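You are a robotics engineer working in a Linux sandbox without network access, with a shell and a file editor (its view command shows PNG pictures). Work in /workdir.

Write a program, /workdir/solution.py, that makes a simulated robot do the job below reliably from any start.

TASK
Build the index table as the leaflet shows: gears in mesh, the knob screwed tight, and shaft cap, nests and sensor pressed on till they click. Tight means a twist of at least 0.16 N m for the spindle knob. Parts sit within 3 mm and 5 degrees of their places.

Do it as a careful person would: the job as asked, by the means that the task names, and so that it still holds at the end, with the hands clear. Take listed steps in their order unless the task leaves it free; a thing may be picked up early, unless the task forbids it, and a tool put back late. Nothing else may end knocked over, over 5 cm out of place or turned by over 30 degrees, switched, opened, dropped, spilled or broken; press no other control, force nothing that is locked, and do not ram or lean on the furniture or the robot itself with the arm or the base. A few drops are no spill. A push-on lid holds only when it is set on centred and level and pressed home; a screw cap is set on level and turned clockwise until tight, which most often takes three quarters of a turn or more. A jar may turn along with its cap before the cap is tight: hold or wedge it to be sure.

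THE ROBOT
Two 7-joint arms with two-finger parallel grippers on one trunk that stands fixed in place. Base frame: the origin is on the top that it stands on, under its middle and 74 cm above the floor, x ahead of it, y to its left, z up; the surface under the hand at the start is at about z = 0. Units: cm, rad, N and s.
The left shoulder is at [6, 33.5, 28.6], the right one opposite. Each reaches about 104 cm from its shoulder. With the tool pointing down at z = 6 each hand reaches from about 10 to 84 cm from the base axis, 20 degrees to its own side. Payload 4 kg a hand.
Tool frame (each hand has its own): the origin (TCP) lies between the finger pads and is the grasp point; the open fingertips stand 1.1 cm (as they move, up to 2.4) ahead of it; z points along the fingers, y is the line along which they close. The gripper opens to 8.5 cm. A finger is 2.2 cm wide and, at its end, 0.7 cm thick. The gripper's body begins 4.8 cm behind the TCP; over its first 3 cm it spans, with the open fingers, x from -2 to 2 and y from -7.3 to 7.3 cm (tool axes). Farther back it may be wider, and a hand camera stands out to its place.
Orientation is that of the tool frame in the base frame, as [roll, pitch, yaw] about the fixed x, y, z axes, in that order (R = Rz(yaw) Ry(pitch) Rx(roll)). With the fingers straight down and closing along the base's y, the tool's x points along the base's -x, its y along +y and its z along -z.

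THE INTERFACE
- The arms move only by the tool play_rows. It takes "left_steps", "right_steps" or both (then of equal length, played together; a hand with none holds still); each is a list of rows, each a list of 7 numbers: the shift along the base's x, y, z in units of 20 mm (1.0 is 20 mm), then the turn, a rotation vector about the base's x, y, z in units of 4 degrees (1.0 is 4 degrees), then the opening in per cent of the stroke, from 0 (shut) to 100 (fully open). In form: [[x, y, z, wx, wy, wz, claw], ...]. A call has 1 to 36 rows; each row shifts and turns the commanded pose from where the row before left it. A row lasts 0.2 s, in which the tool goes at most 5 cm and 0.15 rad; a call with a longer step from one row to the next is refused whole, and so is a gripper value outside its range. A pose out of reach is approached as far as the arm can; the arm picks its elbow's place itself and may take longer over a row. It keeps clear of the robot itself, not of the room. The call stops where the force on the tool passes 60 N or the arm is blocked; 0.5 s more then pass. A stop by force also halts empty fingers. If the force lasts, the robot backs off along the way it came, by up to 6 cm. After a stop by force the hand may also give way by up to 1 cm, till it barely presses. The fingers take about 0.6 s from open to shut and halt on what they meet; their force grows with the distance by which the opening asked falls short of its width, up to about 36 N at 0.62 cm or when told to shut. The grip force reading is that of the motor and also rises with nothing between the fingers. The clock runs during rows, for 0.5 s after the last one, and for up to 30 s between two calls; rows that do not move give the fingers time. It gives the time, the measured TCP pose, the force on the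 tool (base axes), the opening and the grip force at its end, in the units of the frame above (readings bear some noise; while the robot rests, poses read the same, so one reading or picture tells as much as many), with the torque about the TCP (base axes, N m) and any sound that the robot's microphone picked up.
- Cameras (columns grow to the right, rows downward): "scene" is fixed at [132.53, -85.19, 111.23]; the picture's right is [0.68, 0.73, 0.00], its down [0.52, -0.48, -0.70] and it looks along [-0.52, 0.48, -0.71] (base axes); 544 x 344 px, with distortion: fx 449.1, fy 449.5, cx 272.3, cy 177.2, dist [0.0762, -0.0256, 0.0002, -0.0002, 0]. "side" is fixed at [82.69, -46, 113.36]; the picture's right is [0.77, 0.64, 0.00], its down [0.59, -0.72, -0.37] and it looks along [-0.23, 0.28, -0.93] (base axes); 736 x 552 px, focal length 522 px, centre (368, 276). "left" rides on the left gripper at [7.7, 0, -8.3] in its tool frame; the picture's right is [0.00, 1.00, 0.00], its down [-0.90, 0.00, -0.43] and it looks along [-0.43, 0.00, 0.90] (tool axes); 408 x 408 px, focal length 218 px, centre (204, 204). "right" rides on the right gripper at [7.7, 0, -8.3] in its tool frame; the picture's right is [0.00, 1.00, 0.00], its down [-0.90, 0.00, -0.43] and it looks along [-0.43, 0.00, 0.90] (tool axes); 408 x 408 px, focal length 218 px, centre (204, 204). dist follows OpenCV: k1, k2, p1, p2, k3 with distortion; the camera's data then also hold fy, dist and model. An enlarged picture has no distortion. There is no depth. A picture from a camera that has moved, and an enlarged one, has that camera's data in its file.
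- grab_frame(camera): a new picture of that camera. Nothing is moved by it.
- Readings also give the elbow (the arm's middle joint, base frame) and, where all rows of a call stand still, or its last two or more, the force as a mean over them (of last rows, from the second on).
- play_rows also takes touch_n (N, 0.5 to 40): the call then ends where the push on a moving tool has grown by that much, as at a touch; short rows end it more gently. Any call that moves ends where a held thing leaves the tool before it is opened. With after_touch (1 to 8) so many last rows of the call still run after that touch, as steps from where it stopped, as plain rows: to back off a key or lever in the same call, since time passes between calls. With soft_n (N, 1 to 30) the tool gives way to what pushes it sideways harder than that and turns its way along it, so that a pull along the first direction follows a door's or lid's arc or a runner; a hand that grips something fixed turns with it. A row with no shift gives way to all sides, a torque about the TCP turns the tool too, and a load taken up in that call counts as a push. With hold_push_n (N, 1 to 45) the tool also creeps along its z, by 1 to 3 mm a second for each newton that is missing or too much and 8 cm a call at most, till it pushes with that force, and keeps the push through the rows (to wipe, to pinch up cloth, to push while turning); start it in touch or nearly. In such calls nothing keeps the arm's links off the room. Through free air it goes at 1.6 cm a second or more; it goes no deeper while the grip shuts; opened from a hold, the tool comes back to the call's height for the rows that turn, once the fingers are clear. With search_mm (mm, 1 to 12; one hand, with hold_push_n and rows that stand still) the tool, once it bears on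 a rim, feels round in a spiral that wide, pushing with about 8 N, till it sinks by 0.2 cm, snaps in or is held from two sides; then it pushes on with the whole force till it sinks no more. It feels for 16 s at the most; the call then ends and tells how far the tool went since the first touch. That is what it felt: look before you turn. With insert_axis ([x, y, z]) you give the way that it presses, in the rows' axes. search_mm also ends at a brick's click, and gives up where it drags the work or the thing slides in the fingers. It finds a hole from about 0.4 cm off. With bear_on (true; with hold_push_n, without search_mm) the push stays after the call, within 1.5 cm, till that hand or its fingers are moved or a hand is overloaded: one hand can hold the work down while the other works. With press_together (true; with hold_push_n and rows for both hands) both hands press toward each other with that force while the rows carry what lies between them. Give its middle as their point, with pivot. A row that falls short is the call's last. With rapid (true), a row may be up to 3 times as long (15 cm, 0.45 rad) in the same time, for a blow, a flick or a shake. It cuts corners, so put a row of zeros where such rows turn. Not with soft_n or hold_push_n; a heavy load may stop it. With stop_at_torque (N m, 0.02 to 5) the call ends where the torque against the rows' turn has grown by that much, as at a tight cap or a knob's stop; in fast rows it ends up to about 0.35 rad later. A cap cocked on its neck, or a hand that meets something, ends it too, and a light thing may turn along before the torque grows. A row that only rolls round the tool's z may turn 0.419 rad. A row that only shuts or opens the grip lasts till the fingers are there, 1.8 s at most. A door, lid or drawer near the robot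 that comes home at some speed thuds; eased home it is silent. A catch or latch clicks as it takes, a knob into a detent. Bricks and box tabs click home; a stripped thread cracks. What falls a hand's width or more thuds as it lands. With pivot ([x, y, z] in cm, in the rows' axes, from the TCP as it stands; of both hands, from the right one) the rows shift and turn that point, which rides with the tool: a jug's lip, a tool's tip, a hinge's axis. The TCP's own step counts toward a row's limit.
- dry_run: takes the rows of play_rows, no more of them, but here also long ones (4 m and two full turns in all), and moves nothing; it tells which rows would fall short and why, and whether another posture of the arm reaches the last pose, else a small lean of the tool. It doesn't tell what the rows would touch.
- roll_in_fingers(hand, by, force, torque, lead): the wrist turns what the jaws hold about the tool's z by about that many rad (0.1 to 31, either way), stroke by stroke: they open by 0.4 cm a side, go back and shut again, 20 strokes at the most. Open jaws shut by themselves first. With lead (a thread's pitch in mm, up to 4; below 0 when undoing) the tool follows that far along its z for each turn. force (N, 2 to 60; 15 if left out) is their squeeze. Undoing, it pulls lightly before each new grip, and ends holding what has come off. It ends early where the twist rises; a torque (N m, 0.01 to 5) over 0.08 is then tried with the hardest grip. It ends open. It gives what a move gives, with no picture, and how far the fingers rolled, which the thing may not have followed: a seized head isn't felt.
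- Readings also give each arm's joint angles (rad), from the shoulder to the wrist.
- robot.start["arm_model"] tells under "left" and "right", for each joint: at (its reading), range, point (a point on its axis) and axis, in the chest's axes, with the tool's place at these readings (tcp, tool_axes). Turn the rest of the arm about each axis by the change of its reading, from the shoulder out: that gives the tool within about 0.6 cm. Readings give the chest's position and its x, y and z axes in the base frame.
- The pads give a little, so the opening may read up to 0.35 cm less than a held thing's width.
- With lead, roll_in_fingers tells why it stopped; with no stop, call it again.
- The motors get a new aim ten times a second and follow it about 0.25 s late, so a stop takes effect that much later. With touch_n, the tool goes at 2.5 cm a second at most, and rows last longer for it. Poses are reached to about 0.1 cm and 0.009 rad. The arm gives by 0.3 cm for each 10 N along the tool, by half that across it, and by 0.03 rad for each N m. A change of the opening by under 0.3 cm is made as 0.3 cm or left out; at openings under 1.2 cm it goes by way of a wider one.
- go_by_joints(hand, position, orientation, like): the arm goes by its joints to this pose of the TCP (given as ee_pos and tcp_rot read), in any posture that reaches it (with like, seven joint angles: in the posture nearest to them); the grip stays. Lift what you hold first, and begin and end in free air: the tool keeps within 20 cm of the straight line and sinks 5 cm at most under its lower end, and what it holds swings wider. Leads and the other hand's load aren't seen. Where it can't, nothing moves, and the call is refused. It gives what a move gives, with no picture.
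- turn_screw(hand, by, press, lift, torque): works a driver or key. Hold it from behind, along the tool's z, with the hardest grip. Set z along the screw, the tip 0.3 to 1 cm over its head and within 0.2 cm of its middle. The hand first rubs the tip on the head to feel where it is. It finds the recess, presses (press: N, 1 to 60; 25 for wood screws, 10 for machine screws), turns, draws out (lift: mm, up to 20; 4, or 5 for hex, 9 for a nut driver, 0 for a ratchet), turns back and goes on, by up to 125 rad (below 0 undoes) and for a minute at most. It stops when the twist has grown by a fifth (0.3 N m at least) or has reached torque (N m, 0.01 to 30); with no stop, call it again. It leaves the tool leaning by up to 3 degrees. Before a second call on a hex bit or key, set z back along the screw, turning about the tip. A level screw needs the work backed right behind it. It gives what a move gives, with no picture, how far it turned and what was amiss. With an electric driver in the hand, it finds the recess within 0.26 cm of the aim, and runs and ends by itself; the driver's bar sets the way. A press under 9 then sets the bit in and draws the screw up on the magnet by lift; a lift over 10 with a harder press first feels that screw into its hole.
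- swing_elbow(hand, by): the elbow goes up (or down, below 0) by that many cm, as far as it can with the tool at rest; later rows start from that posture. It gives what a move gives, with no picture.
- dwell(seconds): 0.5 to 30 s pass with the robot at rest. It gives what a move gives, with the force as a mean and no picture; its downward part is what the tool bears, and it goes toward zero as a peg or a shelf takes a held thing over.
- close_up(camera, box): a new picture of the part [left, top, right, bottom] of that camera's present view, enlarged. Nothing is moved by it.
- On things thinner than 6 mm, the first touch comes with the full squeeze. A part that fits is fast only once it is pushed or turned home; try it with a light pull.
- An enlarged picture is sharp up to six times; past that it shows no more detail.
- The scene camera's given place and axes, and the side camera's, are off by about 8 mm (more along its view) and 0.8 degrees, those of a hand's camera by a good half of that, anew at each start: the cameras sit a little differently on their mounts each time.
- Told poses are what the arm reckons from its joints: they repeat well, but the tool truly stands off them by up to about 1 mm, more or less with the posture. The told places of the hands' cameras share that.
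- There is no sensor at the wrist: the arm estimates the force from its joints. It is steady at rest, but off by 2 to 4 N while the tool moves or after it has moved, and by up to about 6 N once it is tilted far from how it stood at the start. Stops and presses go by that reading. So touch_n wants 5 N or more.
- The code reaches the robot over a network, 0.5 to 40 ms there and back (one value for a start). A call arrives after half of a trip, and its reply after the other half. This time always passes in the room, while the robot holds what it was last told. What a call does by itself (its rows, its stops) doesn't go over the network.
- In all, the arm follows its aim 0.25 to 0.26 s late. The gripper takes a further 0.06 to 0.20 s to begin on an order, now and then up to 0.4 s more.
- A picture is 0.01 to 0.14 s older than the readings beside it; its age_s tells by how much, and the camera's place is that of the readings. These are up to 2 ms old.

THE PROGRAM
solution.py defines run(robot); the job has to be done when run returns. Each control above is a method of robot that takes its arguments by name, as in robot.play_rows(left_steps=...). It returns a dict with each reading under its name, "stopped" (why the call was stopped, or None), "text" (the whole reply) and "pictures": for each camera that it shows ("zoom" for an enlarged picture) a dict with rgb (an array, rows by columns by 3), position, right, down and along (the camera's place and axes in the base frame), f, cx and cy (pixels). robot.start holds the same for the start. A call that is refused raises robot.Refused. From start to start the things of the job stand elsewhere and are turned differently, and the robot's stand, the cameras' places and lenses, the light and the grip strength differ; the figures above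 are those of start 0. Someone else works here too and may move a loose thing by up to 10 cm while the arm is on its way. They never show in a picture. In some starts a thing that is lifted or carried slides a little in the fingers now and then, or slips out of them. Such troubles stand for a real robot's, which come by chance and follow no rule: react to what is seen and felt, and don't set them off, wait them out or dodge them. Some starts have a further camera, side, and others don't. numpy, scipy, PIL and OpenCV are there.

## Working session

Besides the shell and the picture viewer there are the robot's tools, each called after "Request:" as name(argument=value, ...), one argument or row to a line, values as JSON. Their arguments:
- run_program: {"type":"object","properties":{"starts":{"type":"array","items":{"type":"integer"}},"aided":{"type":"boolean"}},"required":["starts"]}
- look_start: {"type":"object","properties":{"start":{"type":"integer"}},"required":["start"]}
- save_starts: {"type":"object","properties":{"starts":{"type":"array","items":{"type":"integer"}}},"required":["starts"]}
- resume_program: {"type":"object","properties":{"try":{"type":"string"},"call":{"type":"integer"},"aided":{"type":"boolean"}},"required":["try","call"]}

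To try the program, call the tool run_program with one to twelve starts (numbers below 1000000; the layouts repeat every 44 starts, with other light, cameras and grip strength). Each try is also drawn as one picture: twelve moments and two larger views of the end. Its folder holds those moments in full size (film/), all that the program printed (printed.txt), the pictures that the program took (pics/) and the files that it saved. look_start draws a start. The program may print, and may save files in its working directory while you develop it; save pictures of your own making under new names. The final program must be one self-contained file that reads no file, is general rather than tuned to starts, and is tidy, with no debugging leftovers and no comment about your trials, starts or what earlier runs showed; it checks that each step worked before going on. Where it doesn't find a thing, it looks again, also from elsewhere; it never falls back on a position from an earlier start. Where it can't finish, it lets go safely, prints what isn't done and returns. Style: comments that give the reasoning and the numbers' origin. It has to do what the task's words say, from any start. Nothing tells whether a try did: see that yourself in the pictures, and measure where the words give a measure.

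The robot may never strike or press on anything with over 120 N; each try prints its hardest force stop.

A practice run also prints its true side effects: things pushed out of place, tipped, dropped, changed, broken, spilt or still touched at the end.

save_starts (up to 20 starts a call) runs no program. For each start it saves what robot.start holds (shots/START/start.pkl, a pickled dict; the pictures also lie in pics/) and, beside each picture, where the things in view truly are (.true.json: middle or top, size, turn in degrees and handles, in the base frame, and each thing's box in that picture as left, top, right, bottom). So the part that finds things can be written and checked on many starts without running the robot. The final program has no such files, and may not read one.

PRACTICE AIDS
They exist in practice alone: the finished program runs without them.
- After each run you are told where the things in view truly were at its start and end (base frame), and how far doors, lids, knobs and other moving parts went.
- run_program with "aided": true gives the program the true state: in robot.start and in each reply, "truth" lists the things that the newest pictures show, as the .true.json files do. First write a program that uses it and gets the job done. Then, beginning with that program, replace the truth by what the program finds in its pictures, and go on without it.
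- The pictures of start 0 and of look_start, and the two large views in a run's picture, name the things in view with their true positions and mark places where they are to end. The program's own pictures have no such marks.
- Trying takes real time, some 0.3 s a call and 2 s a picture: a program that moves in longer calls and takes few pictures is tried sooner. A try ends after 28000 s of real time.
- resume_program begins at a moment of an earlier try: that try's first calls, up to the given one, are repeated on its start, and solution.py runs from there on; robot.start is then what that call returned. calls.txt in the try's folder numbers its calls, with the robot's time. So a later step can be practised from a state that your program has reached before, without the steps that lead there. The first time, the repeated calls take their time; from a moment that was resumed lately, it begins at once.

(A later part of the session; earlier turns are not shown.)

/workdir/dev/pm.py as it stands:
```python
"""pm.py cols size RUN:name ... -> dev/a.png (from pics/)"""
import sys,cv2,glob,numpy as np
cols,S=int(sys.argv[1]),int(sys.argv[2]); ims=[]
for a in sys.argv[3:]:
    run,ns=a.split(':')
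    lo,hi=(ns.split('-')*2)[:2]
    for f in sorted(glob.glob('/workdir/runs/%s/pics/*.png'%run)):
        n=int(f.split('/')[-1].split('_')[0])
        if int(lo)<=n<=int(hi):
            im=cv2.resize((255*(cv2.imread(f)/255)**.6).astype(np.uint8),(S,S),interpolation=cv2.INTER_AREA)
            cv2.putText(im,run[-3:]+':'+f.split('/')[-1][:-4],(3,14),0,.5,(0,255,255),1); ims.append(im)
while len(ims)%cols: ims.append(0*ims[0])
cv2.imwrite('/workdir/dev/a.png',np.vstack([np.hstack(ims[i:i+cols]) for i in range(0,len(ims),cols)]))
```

View /workdir/dev/b.png

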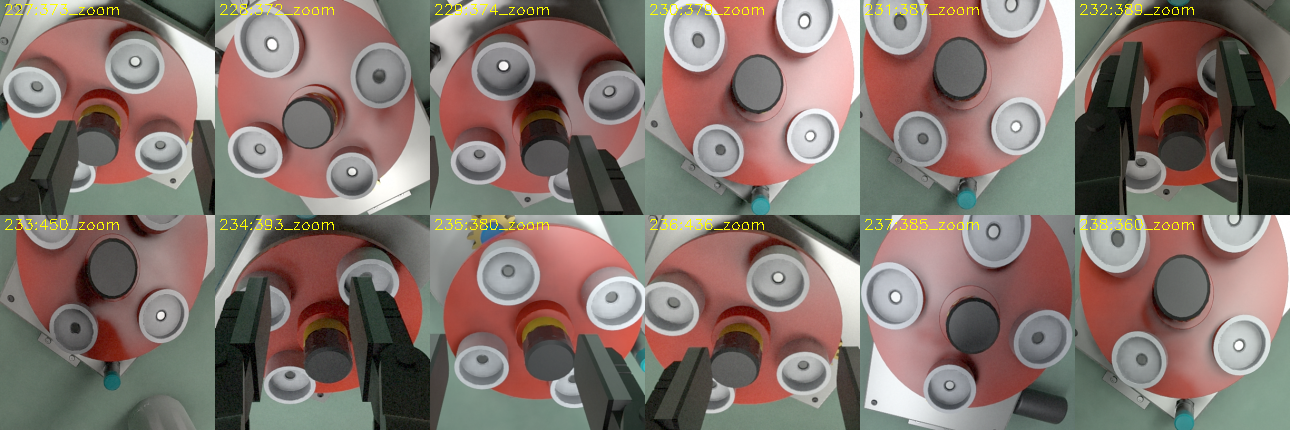

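View /workdir/dev/a.png

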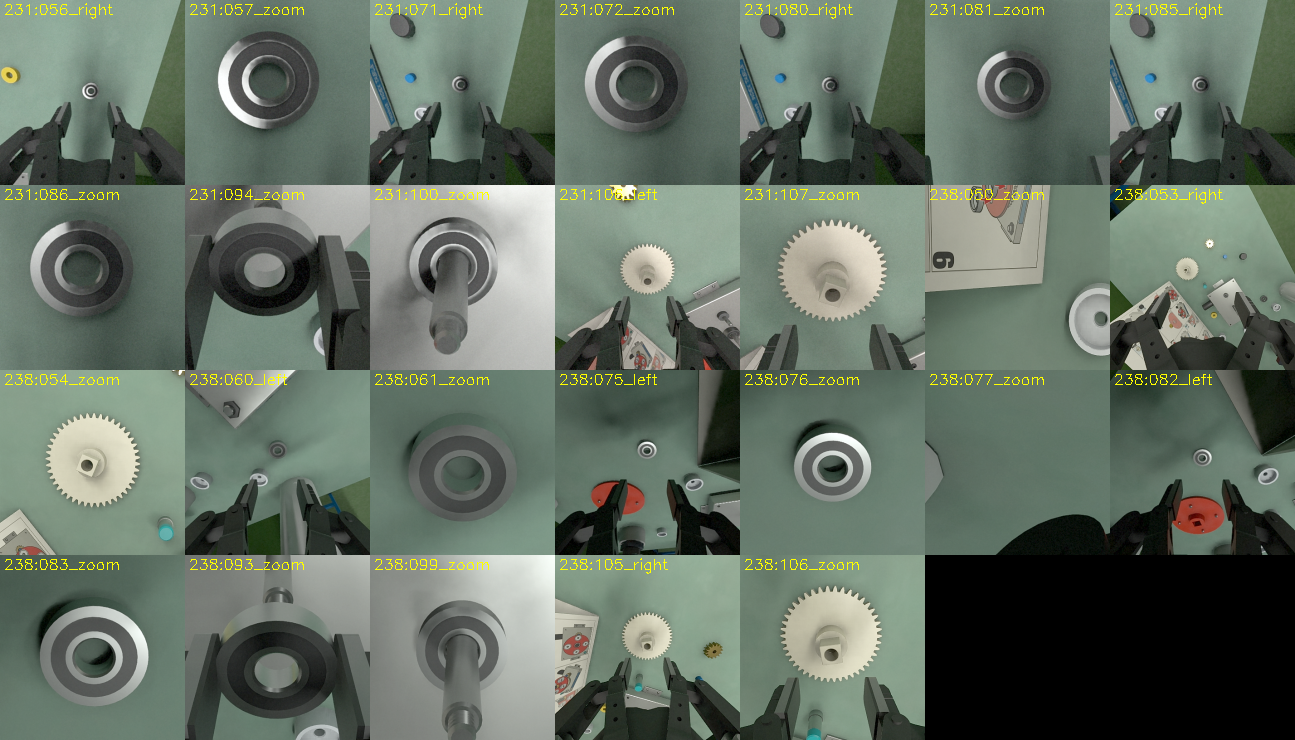

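Request:
run_program(
  starts=[1239,2240,3241,4242,5243,6244,7245,8246,9247,10248,11249,12250],
  aided=false,
)

```text
start 1239: the program ran to its end; ended at 802 s after 332 calls; force stops 0; side effects: none; picture: runs/032_start1239/film.png
truly, at the start (base frame, cm): bearing middle [2.8, -14.5, 0.5], turned -116.0 degrees; large gear middle [28.1, -16.3, 2.6], turned 92.0 degrees; small gear middle [31.0, 3.2, 0.7], turned 98.0 degrees; index disc middle [55.7, 40.0, 1.2], turned 53.0 degrees; collar middle [19.8, 24.8, 0.5], turned 26.0 degrees; shaft cap middle [14.7, 14.8, 0.7], turned 11.0 degrees; spindle knob middle [19.6, 10.2, 1.0], turned 158.0 degrees; position sensor middle [8.2, -6.2, 2.3], turned -133.0 degrees; workpiece nest middle [47.1, 17.5, 0.9], turned -146.0 degrees; workpiece nest middle [70.1, 45.5, 0.9], turned 14.0 degrees; workpiece nest middle [37.6, 47.8, 0.9], turned 130.0 degrees; workpiece nest middle [28.8, 39.3, 0.9], turned 61.0 degrees; leaflet middle [54.5, 1.4, 13.3], turned -136.0 degrees
truly, at the end (base frame, cm): bearing middle [36.1, 23.3, 3.5], turned -1.0 degrees; large gear middle [36.0, 23.3, 6.6], turned 134.0 degrees; small gear middle [30.8, 18.2, 4.5], turned -135.0 degrees; index disc middle [36.0, 23.3, 8.2], turned 45.0 degrees; collar middle [36.1, 23.4, 9.8], turned 124.0 degrees; shaft cap middle [30.9, 18.2, 6.0], turned -18.0 degrees; spindle knob middle [36.1, 23.3, 11.5], turned 145.0 degrees; position sensor middle [37.1, 32.9, 5.9], turned 10.0 degrees; workpiece nest middle [32.3, 27.1, 8.7], turned -2.0 degrees; workpiece nest middle [32.2, 19.6, 8.7], turned 12.0 degrees; workpiece nest middle [39.7, 19.6, 8.7], turned 83.0 degrees; workpiece nest middle [39.8, 27.1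, 8.7], turned -4.0 degrees
The index table is built.

start 2240: the program ran to its end; ended at 977 s after 425 calls; force stops 0; side effects: none; picture: runs/032_start2240/film.png
truly, at the start (base frame, cm): bearing middle [37.5, -20.4, 0.5], turned 23.0 degrees; large gear middle [43.2, -62.0, 2.6], turned 79.0 degrees; small gear middle [22.1, -50.2, 0.7], turned -152.0 degrees; index disc middle [22.8, 14.0, 1.2], turned -178.0 degrees; collar middle [11.8, -59.5, 0.5], turned 160.0 degrees; shaft cap middle [13.7, -36.1, 0.7], turned 166.0 degrees; spindle knob middle [31.2, -48.8, 1.0], turned 60.0 degrees; position sensor middle [19.7, -64.4, 2.3], turned 57.0 degrees; workpiece nest middle [30.9, -4.2, 0.9], turned 25.0 degrees; workpiece nest middle [19.9, -5.1, 0.9], turned 166.0 degrees; workpiece nest middle [13.5, -23.1, 0.9], turned 57.0 degrees; workpiece nest middle [-2.3, -16.5, 0.9], turned -114.0 degrees; leaflet middle [54.9, -28.7, 13.3], turned -91.0 degrees
truly, at the end (base frame, cm): bearing middle [24.0, -23.0, 3.5], turned -81.0 degrees; large gear middle [24.0, -23.0, 6.6], turned 177.0 degrees; small gear middle [24.0, -30.4, 4.5], turned -101.0 degrees; index disc middle [24.0, -23.0, 8.2], turned 180.0 degrees; collar middle [24.0, -23.0, 9.8], turned -12.0 degrees; shaft cap middle [24.0, -30.3, 6.0], turned 114.0 degrees; spindle knob middle [24.0, -23.0, 11.5], turned 141.0 degrees; position sensor middle [18.0, -15.5, 5.9], turned -159.0 degrees; workpiece nest middle [24.0, -28.3, 8.7], turned 7.0 degrees; workpiece nest middle [18.7, -23.0, 8.7], turned -165.0 degrees; workpiece nest middle [24.0, -17.7, 8.7], turned 50.0 degrees; workpiece nest middle [29.3, -23.0, 8.7], turned -37.0 degrees
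Note: the fingers didn't get the bearing.
Note: no arm can take the nest.
The index table is built.

start 3241: the program ran to its end; ended at 749 s after 315 calls; force stops 0; side effects: none; picture: runs/032_start3241/film.png
truly, at the start (base frame, cm): bearing middle [36.8, 0.6, 0.5], turned 115.0 degrees; large gear middle [21.5, -3.4, 2.6], turned 152.0 degrees; small gear middle [14.9, -19.9, 0.7], turned 66.0 degrees; index disc middle [58.0, 38.7, 1.2], turned -52.0 degrees; collar middle [28.1, 5.2, 0.5], turned 153.0 degrees; shaft cap middle [5.0, 14.4, 0.7], turned -126.0 degrees; spindle knob middle [17.3, 20.2, 1.0], turned -48.0 degrees; position sensor middle [7.1, 24.2, 2.3], turned 29.0 degrees; workpiece nest middle [55.2, 60.2, 0.9], turned -105.0 degrees; workpiece nest middle [49.4, 17.8, 0.9], turned -67.0 degrees; workpiece nest middle [73.9, 45.3, 0.9], turned 140.0 degrees; workpiece nest middle [29.5, 41.5, 0.9], turned -1.0 degrees; leaflet middle [54.5, -3.9, 13.3], turned -131.0 degrees
truly, at the end (base frame, cm): bearing middle [36.0, 23.4, 3.5], turned -179.0 degrees; large gear middle [36.0, 23.4, 6.6], turned -136.0 degrees; small gear middle [30.9, 18.2, 4.5], turned 149.0 degrees; index disc middle [36.1, 23.3, 8.2], turned -46.0 degrees; collar middle [36.1, 23.3, 9.8], turned -108.0 degrees; shaft cap middle [30.9, 18.2, 6.0], turned 150.0 degrees; spindle knob middle [36.1, 23.3, 11.5], turned -7.0 degrees; position sensor middle [37.1, 32.9, 5.9], turned 180.0 degrees; workpiece nest middle [39.8, 19.5, 8.7], turned -158.0 degrees; workpiece nest middle [32.3, 19.6, 8.7], turned 30.0 degrees; workpiece nest middle [39.8, 27.0, 8.7], turned 139.0 degrees; workpiece nest middle [32.3, 27.1, 8.7], turned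 -47.0 degrees
Note: the fingers didn't get the bearing.
The index table is built.

start 4242: the program ran to its end; ended at 864 s after 366 calls; force stops 0; side effects: none; picture: runs/032_start4242/film.png
truly, at the start (base frame, cm): bearing middle [17.3, -26.3, 0.5], turned -65.0 degrees; large gear middle [59.7, -34.9, 2.6], turned 76.0 degrees; small gear middle [50.9, -48.6, 0.7], turned 30.0 degrees; index disc middle [17.9, 13.1, 1.2], turned -65.0 degrees; collar middle [41.5, -12.4, 0.5], turned -143.0 degrees; shaft cap middle [42.4, -44.1, 0.7], turned -60.0 degrees; spindle knob middle [33.9, -45.7, 1.0], turned 11.0 degrees; position sensor middle [49.5, -28.5, 2.3], turned -131.0 degrees; workpiece nest middle [34.1, 0.2, 0.9], turned 152.0 degrees; workpiece nest middle [6.9, -9.5, 0.9], turned 109.0 degrees; workpiece nest middle [9.8, -23.0, 0.9], turned 160.0 degrees; workpiece nest middle [21.4, -6.9, 0.9], turned -87.0 degrees; leaflet middle [59.6, -5.7, 13.3], turned -44.0 degrees
truly, at the end (base frame, cm): bearing middle [33.2, -20.5, 3.5], turned 132.0 degrees; large gear middle [33.3, -20.5, 6.6], turned 137.0 degrees; small gear middle [38.4, -25.7, 4.5], turned 24.0 degrees; index disc middle [33.3, -20.5, 8.2], turned -135.0 degrees; collar middle [33.2, -20.5, 9.8], turned -146.0 degrees; shaft cap middle [38.4, -25.7, 6.0], turned -30.0 degrees; spindle knob middle [33.2, -20.5, 11.5], turned 61.0 degrees; position sensor middle [23.7, -19.4, 5.9], turned 48.0 degrees; workpiece nest middle [29.6, -24.3, 8.7], turned 107.0 degrees; workpiece nest middle [37.0, -16.7, 8.7], turned 111.0 degrees; workpiece nest middle [29.5, -16.8, 8.7], turned 16.0 degrees; workpiece nest middle [37.1, -24.2, 8.7], turned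 159.0 degrees; leaflet middle [59.6, -5.7, 13.3], turned -44.0 degrees
Note: the right hand was stopped on its way up.
Note: the right arm was stopped on its way: stopped (right hand): the held thing left the tool; the commanded pose is now the measured one.
The index table is built.

start 5243: the program ran to its end; ended at 810 s after 322 calls; force stops 0; side effects: none; picture: runs/032_start5243/film.png
truly, at the start (base frame, cm): bearing middle [2.8, -14.5, 0.5], turned -116.0 degrees; large gear middle [28.1, -16.3, 2.6], turned 92.0 degrees; small gear middle [31.0, 3.2, 0.7], turned 98.0 degrees; index disc middle [55.7, 40.0, 1.2], turned 53.0 degrees; collar middle [19.8, 24.8, 0.5], turned 26.0 degrees; shaft cap middle [14.7, 14.8, 0.7], turned 11.0 degrees; spindle knob middle [19.6, 10.2, 1.0], turned 158.0 degrees; position sensor middle [8.2, -6.2, 2.3], turned -133.0 degrees; workpiece nest middle [47.1, 17.5, 0.9], turned -146.0 degrees; workpiece nest middle [70.1, 45.5, 0.9], turned 14.0 degrees; workpiece nest middle [37.6, 47.8, 0.9], turned 130.0 degrees; workpiece nest middle [28.8, 39.3, 0.9], turned 61.0 degrees; leaflet middle [54.5, 1.4, 13.3], turned -136.0 degrees
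truly, at the end (base frame, cm): bearing middle [36.0, 23.3, 3.5], turned -1.0 degrees; large gear middle [36.0, 23.3, 6.6], turned 136.0 degrees; index disc middle [36.0, 23.3, 8.2], turned 46.0 degrees; collar middle [36.0, 23.3, 9.8], turned 121.0 degrees; shaft cap middle [30.9, 18.2, 6.0], turned -10.0 degrees; spindle knob middle [36.1, 23.3, 11.5], turned 145.0 degrees; position sensor middle [37.1, 32.9, 5.9], turned 9.0 degrees; workpiece nest middle [32.2, 27.0, 8.7], turned -1.0 degrees; workpiece nest middle [32.3, 19.5, 8.7], turned 13.0 degrees; workpiece nest middle [39.8, 19.6, 8.7], turned 84.0 degrees; workpiece nest middle [39.7, 27.1, 8.7], turned 34.0 degrees
The index table is built.

start 6244: the program ran to its end; ended at 1001 s after 427 calls; force stops 0; side effects: none; picture: runs/032_start6244/film.png
truly, at the start (base frame, cm): bearing middle [37.5, -20.4, 0.5], turned 23.0 degrees; large gear middle [43.2, -62.0, 2.6], turned 79.0 degrees; small gear middle [22.0, -50.2, 0.7], turned -152.0 degrees; index disc middle [22.8, 14.0, 1.2], turned -178.0 degrees; collar middle [11.8, -59.5, 0.5], turned 160.0 degrees; shaft cap middle [13.7, -36.1, 0.7], turned 166.0 degrees; spindle knob middle [31.2, -48.8, 1.0], turned 60.0 degrees; position sensor middle [19.7, -64.4, 2.3], turned 57.0 degrees; workpiece nest middle [30.9, -4.2, 0.9], turned 25.0 degrees; workpiece nest middle [19.9, -5.1, 0.9], turned 166.0 degrees; workpiece nest middle [13.5, -23.1, 0.9], turned 57.0 degrees; workpiece nest middle [-2.3, -16.5, 0.9], turned -114.0 degrees; leaflet middle [54.8, -28.7, 13.3], turned -91.0 degrees
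truly, at the end (base frame, cm): bearing middle [24.0, -23.0, 3.5], turned -30.0 degrees; large gear middle [24.0, -23.0, 6.6], turned 180.0 degrees; small gear middle [24.0, -30.4, 4.5], turned -136.0 degrees; index disc middle [23.9, -23.0, 8.2], turned 90.0 degrees; collar middle [24.0, -23.0, 9.8], turned -13.0 degrees; shaft cap middle [24.0, -30.3, 6.0], turned 112.0 degrees; spindle knob middle [24.0, -23.0, 11.5], turned 139.0 degrees; position sensor middle [18.0, -15.5, 5.9], turned -159.0 degrees; workpiece nest middle [18.6, -22.9, 8.7], turned 38.0 degrees; workpiece nest middle [24.0, -17.7, 8.7], turned 167.0 degrees; workpiece nest middle [29.2, -23.0, 8.7], turned 74.0 degrees; workpiece nest middle [23.9, -28.3, 8.7], turned -70.0 degrees
Note: no arm can take the nest.
The index table is built.

start 7245: the program ran to its end; ended at 760 s after 308 calls; force stops 0; side effects: none; picture: runs/032_start7245/film.png
truly, at the start (base frame, cm): bearing middle [36.8, 0.6, 0.5], turned 115.0 degrees; large gear middle [21.5, -3.4, 2.6], turned 152.0 degrees; small gear middle [14.9, -19.9, 0.7], turned 66.0 degrees; index disc middle [58.0, 38.7, 1.2], turned -52.0 degrees; collar middle [28.1, 5.2, 0.5], turned 153.0 degrees; shaft cap middle [5.0, 14.4, 0.7], turned -126.0 degrees; spindle knob middle [17.3, 20.2, 1.0], turned -48.0 degrees; position sensor middle [7.1, 24.2, 2.3], turned 29.0 degrees; workpiece nest middle [55.2, 60.2, 0.9], turned -105.0 degrees; workpiece nest middle [49.4, 17.8, 0.9], turned -67.0 degrees; workpiece nest middle [73.9, 45.3, 0.9], turned 140.0 degrees; workpiece nest middle [29.5, 41.5, 0.9], turned -1.0 degrees; leaflet middle [54.5, -3.9, 13.3], turned -131.0 degrees
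truly, at the end (base frame, cm): bearing middle [36.1, 23.4, 3.5], turned 175.0 degrees; large gear middle [36.0, 23.3, 6.6], turned -134.0 degrees; small gear middle [30.9, 18.1, 4.5], turned 150.0 degrees; index disc middle [36.0, 23.4, 8.2], turned -44.0 degrees; collar middle [36.0, 23.4, 9.8], turned -107.0 degrees; shaft cap middle [30.9, 18.2, 6.0], turned 159.0 degrees; spindle knob middle [36.1, 23.3, 11.5], turned -7.0 degrees; position sensor middle [37.1, 32.9, 5.9], turned -121.0 degrees; workpiece nest middle [39.7, 27.2, 8.7], turned -127.0 degrees; workpiece nest middle [32.2, 27.1, 8.7], turned -43.0 degrees; workpiece nest middle [32.3, 19.6, 8.7], turned 140.0 degrees; workpiece nest middle [39.8, 19.7, 8.7], turned -37.0 degrees
The index table is built.

start 8246: the program ran to its end; ended at 770 s after 327 calls; force stops 0; side effects: none; picture: runs/032_start8246/film.png
truly, at the start (base frame, cm): bearing middle [17.3, -26.3, 0.5], turned -65.0 degrees; large gear middle [59.7, -34.9, 2.6], turned 76.0 degrees; small gear middle [50.9, -48.6, 0.7], turned 30.0 degrees; index disc middle [17.9, 13.1, 1.2], turned -65.0 degrees; collar middle [41.5, -12.4, 0.5], turned -143.0 degrees; shaft cap middle [42.4, -44.1, 0.7], turned -60.0 degrees; spindle knob middle [33.9, -45.7, 1.0], turned 11.0 degrees; position sensor middle [49.5, -28.5, 2.3], turned -131.0 degrees; workpiece nest middle [34.1, 0.2, 0.9], turned 152.0 degrees; workpiece nest middle [6.9, -9.5, 0.9], turned 109.0 degrees; workpiece nest middle [9.8, -23.0, 0.9], turned 160.0 degrees; workpiece nest middle [21.4, -6.9, 0.9], turned -87.0 degrees; leaflet middle [59.6, -5.7, 13.3], turned -44.0 degrees
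truly, at the end (base frame, cm): bearing middle [33.2, -20.5, 3.5], turned -136.0 degrees; large gear middle [33.3, -20.5, 6.6], turned 136.0 degrees; small gear middle [38.5, -25.7, 4.5], turned 6.0 degrees; index disc middle [33.3, -20.6, 8.2], turned -134.0 degrees; collar middle [33.3, -20.5, 9.8], turned -151.0 degrees; shaft cap middle [38.4, -25.7, 6.0], turned -30.0 degrees; spindle knob middle [33.2, -20.5, 11.5], turned 63.0 degrees; position sensor middle [23.7, -19.4, 5.9], turned 49.0 degrees; workpiece nest middle [37.1, -24.2, 8.7], turned -103.0 degrees; workpiece nest middle [37.0, -16.7, 8.7], turned 111.0 degrees; workpiece nest middle [29.5, -16.9, 8.7], turned 17.0 degrees; workpiece nest middle [29.6, -24.4, 8.7], turned -118.0 degrees; leaflet middle [59.6, -5.7, 13.3], turned -44.0 degrees
The index table is built.

start 9247: the program ran to its end; ended at 759 s after 320 calls; force stops 0; side effects: none; picture: runs/032_start9247/film.png
truly, at the start (base frame, cm): bearing middle [2.8, -14.5, 0.5], turned -116.0 degrees; large gear middle [28.1, -16.3, 2.6], turned 92.0 degrees; small gear middle [31.0, 3.2, 0.7], turned 98.0 degrees; index disc middle [55.7, 40.0, 1.2], turned 53.0 degrees; collar middle [19.8, 24.8, 0.5], turned 26.0 degrees; shaft cap middle [14.7, 14.8, 0.7], turned 11.0 degrees; spindle knob middle [19.6, 10.2, 1.0], turned 158.0 degrees; position sensor middle [8.2, -6.2, 2.3], turned -133.0 degrees; workpiece nest middle [47.1, 17.5, 0.9], turned -146.0 degrees; workpiece nest middle [70.1, 45.5, 0.9], turned 14.0 degrees; workpiece nest middle [37.6, 47.8, 0.9], turned 130.0 degrees; workpiece nest middle [28.8, 39.3, 0.9], turned 61.0 degrees; leaflet middle [54.5, 1.4, 13.3], turned -136.0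 degrees
truly, at the end (base frame, cm): bearing middle [36.0, 23.3, 3.5], turned -2.0 degrees; large gear middle [36.1, 23.3, 6.6], turned 136.0 degrees; small gear middle [30.9, 18.2, 4.5], turned -138.0 degrees; index disc middle [36.1, 23.4, 8.2], turned 46.0 degrees; collar middle [36.1, 23.3, 9.8], turned 128.0 degrees; shaft cap middle [30.9, 18.2, 6.0], turned -11.0 degrees; spindle knob middle [36.1, 23.3, 11.5], turned 144.0 degrees; position sensor middle [37.1, 32.9, 5.9], turned 8.0 degrees; workpiece nest middle [32.4, 19.5, 8.7], turned -95.0 degrees; workpiece nest middle [39.7, 27.2, 8.7], turned 16.0 degrees; workpiece nest middle [32.2, 27.0, 8.7], turned 93.0 degrees; workpiece nest middle [39.9, 19.7, 8.7], turned 39.0 degrees
Note: the fingers didn't get the large gear.
The index table is built.

start 10248: the program ran to its end; ended at 994 s after 431 calls; force stops 0; side effects: none; picture: runs/032_start10248/film.png
truly, at the start (base frame, cm): bearing middle [37.5, -20.4, 0.5], turned 23.0 degrees; large gear middle [43.2, -62.0, 2.6], turned 79.0 degrees; small gear middle [22.1, -50.2, 0.7], turned -152.0 degrees; index disc middle [22.8, 14.0, 1.2], turned -178.0 degrees; collar middle [11.8, -59.5, 0.5], turned 160.0 degrees; shaft cap middle [13.7, -36.1, 0.7], turned 166.0 degrees; spindle knob middle [31.2, -48.8, 1.0], turned 60.0 degrees; position sensor middle [19.7, -64.4, 2.3], turned 57.0 degrees; workpiece nest middle [30.9, -4.2, 0.9], turned 25.0 degrees; workpiece nest middle [19.9, -5.1, 0.9], turned 166.0 degrees; workpiece nest middle [13.5, -23.1, 0.9], turned 57.0 degrees; workpiece nest middle [-2.3, -16.5, 0.9], turned -114.0 degrees; leaflet middle [54.9, -28.7, 13.3], turned -91.0 degrees
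truly, at the end (base frame, cm): bearing middle [24.0, -23.1, 3.5], turned -30.0 degrees; large gear middle [24.0, -23.0, 6.6], turned 179.0 degrees; small gear middle [24.0, -30.3, 4.5], turned 169.0 degrees; index disc middle [24.0, -22.9, 8.2], turned 89.0 degrees; collar middle [24.0, -23.0, 9.8], turned -106.0 degrees; spindle knob middle [24.0, -23.0, 11.5], turned 149.0 degrees; position sensor middle [18.0, -15.5, 5.9], turned -154.0 degrees; workpiece nest middle [29.3, -23.0, 8.7], turned 40.0 degrees; workpiece nest middle [23.9, -28.2, 8.7], turned 158.0 degrees; workpiece nest middle [18.7, -22.8, 8.7], turned 76.0 degrees; workpiece nest middle [24.1, -17.6, 8.7], turned -69.0 degrees
Note: the left arm was stopped on its way: stopped (left hand): the held thing left the tool; the commanded pose is now the measured one.
Note: the right arm was stopped on its way: stopped (right hand): the held thing left the tool; the commanded pose is now the measured one.
Note: no arm can take the nest.
The index table is built.

start 11249: the program ran to its end; ended at 861 s after 362 calls; force stops 0; side effects: none; picture: runs/032_start11249/film.png
truly, at the start (base frame, cm): bearing middle [36.8, 0.6, 0.5], turned 115.0 degrees; large gear middle [21.5, -3.4, 2.6], turned 152.0 degrees; small gear middle [14.9, -19.9, 0.7], turned 66.0 degrees; index disc middle [58.0, 38.7, 1.2], turned -52.0 degrees; collar middle [28.1, 5.2, 0.5], turned 153.0 degrees; shaft cap middle [5.0, 14.4, 0.7], turned -126.0 degrees; spindle knob middle [17.3, 20.2, 1.0], turned -48.0 degrees; position sensor middle [7.1, 24.2, 2.3], turned 29.0 degrees; workpiece nest middle [55.2, 60.2, 0.9], turned -105.0 degrees; workpiece nest middle [49.4, 17.8, 0.9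], turned -67.0 degrees; workpiece nest middle [73.9, 45.3, 0.9], turned 140.0 degrees; workpiece nest middle [29.5, 41.5, 0.9], turned -1.0 degrees; leaflet middle [54.5, -3.9, 13.3], turned -131.0 degrees
truly, at the end (base frame, cm): bearing middle [36.0, 23.3, 3.5], turned -173.0 degrees; large gear middle [36.1, 23.3, 6.6], turned -132.0 degrees; small gear middle [30.8, 18.1, 4.5], turned 133.0 degrees; index disc middle [36.1, 23.3, 8.2], turned -45.0 degrees; collar middle [36.0, 23.3, 9.8], turned -109.0 degrees; shaft cap middle [30.9, 18.2, 6.0], turned 80.0 degrees; spindle knob middle [36.1, 23.3, 11.5], turned -6.0 degrees; position sensor middle [37.1, 32.9, 5.9], turned -173.0 degrees; workpiece nest middle [39.8, 27.1, 8.7], turned -126.0 degrees; workpiece nest middle [39.9, 19.6, 8.7], turned 68.0 degrees; workpiece nest middle [32.3, 27.0, 8.7], turned 125.0 degrees; workpiece nest middle [32.4, 19.5, 8.7], turned -8.0 degrees
Note: the fingers didn't get the shaft cap.
The index table is built.

start 12250: the program ran to its end; ended at 754 s after 327 calls; force stops 0; side effects: none; picture: runs/032_start12250/film.png
truly, at the start (base frame, cm): bearing middle [17.3, -26.3, 0.5], turned -65.0 degrees; large gear middle [59.7, -34.9, 2.6], turned 76.0 degrees; small gear middle [50.9, -48.6, 0.7], turned 30.0 degrees; index disc middle [17.9, 13.1, 1.2], turned -65.0 degrees; collar middle [41.5, -12.4, 0.5], turned -143.0 degrees; shaft cap middle [42.4, -44.1, 0.7], turned -60.0 degrees; spindle knob middle [33.9, -45.7, 1.0], turned 11.0 degrees; position sensor middle [49.5, -28.5, 2.3], turned -131.0 degrees; workpiece nest middle [34.1, 0.2, 0.9], turned 152.0 degrees; workpiece nest middle [6.9, -9.5, 0.9],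 turned 109.0 degrees; workpiece nest middle [9.8, -23.0, 0.9], turned 160.0 degrees; workpiece nest middle [21.4, -6.9, 0.9], turned -87.0 degrees; leaflet middle [59.6, -5.7, 13.3], turned -44.0 degrees
truly, at the end (base frame, cm): bearing middle [33.2, -20.5, 3.5], turned 132.0 degrees; large gear middle [33.2, -20.5, 6.6], turned 132.0 degrees; small gear middle [38.4, -25.7, 4.5], turned 12.0 degrees; index disc middle [33.2, -20.5, 8.2], turned -136.0 degrees; collar middle [33.2, -20.5, 9.8], turned -152.0 degrees; shaft cap middle [38.4, -25.7, 6.0], turned -30.0 degrees; spindle knob middle [33.2, -20.5, 11.5], turned 61.0 degrees; position sensor middle [23.7, -19.4, 5.9], turned 49.0 degrees; workpiece nest middle [29.4, -24.2, 8.7], turned 167.0 degrees; workpiece nest middle [37.0, -16.8, 8.7], turned 110.0 degrees; workpiece nest middle [29.5, -16.7, 8.7], turned 23.0 degrees; workpiece nest middle [36.9, -24.2, 8.7], turned 159.0 degrees; leaflet middle [59.6, -5.7, 13.3], turned -44.0 degrees
The index table is built.
```

```bash
cd /workdir; md5sum solution.py; python dev/pm.py 8 160 032_start5243:108-175 032_start10248:225-290
```

```text
29d59de86ecfb7361bc820965528a323  solution.py
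```

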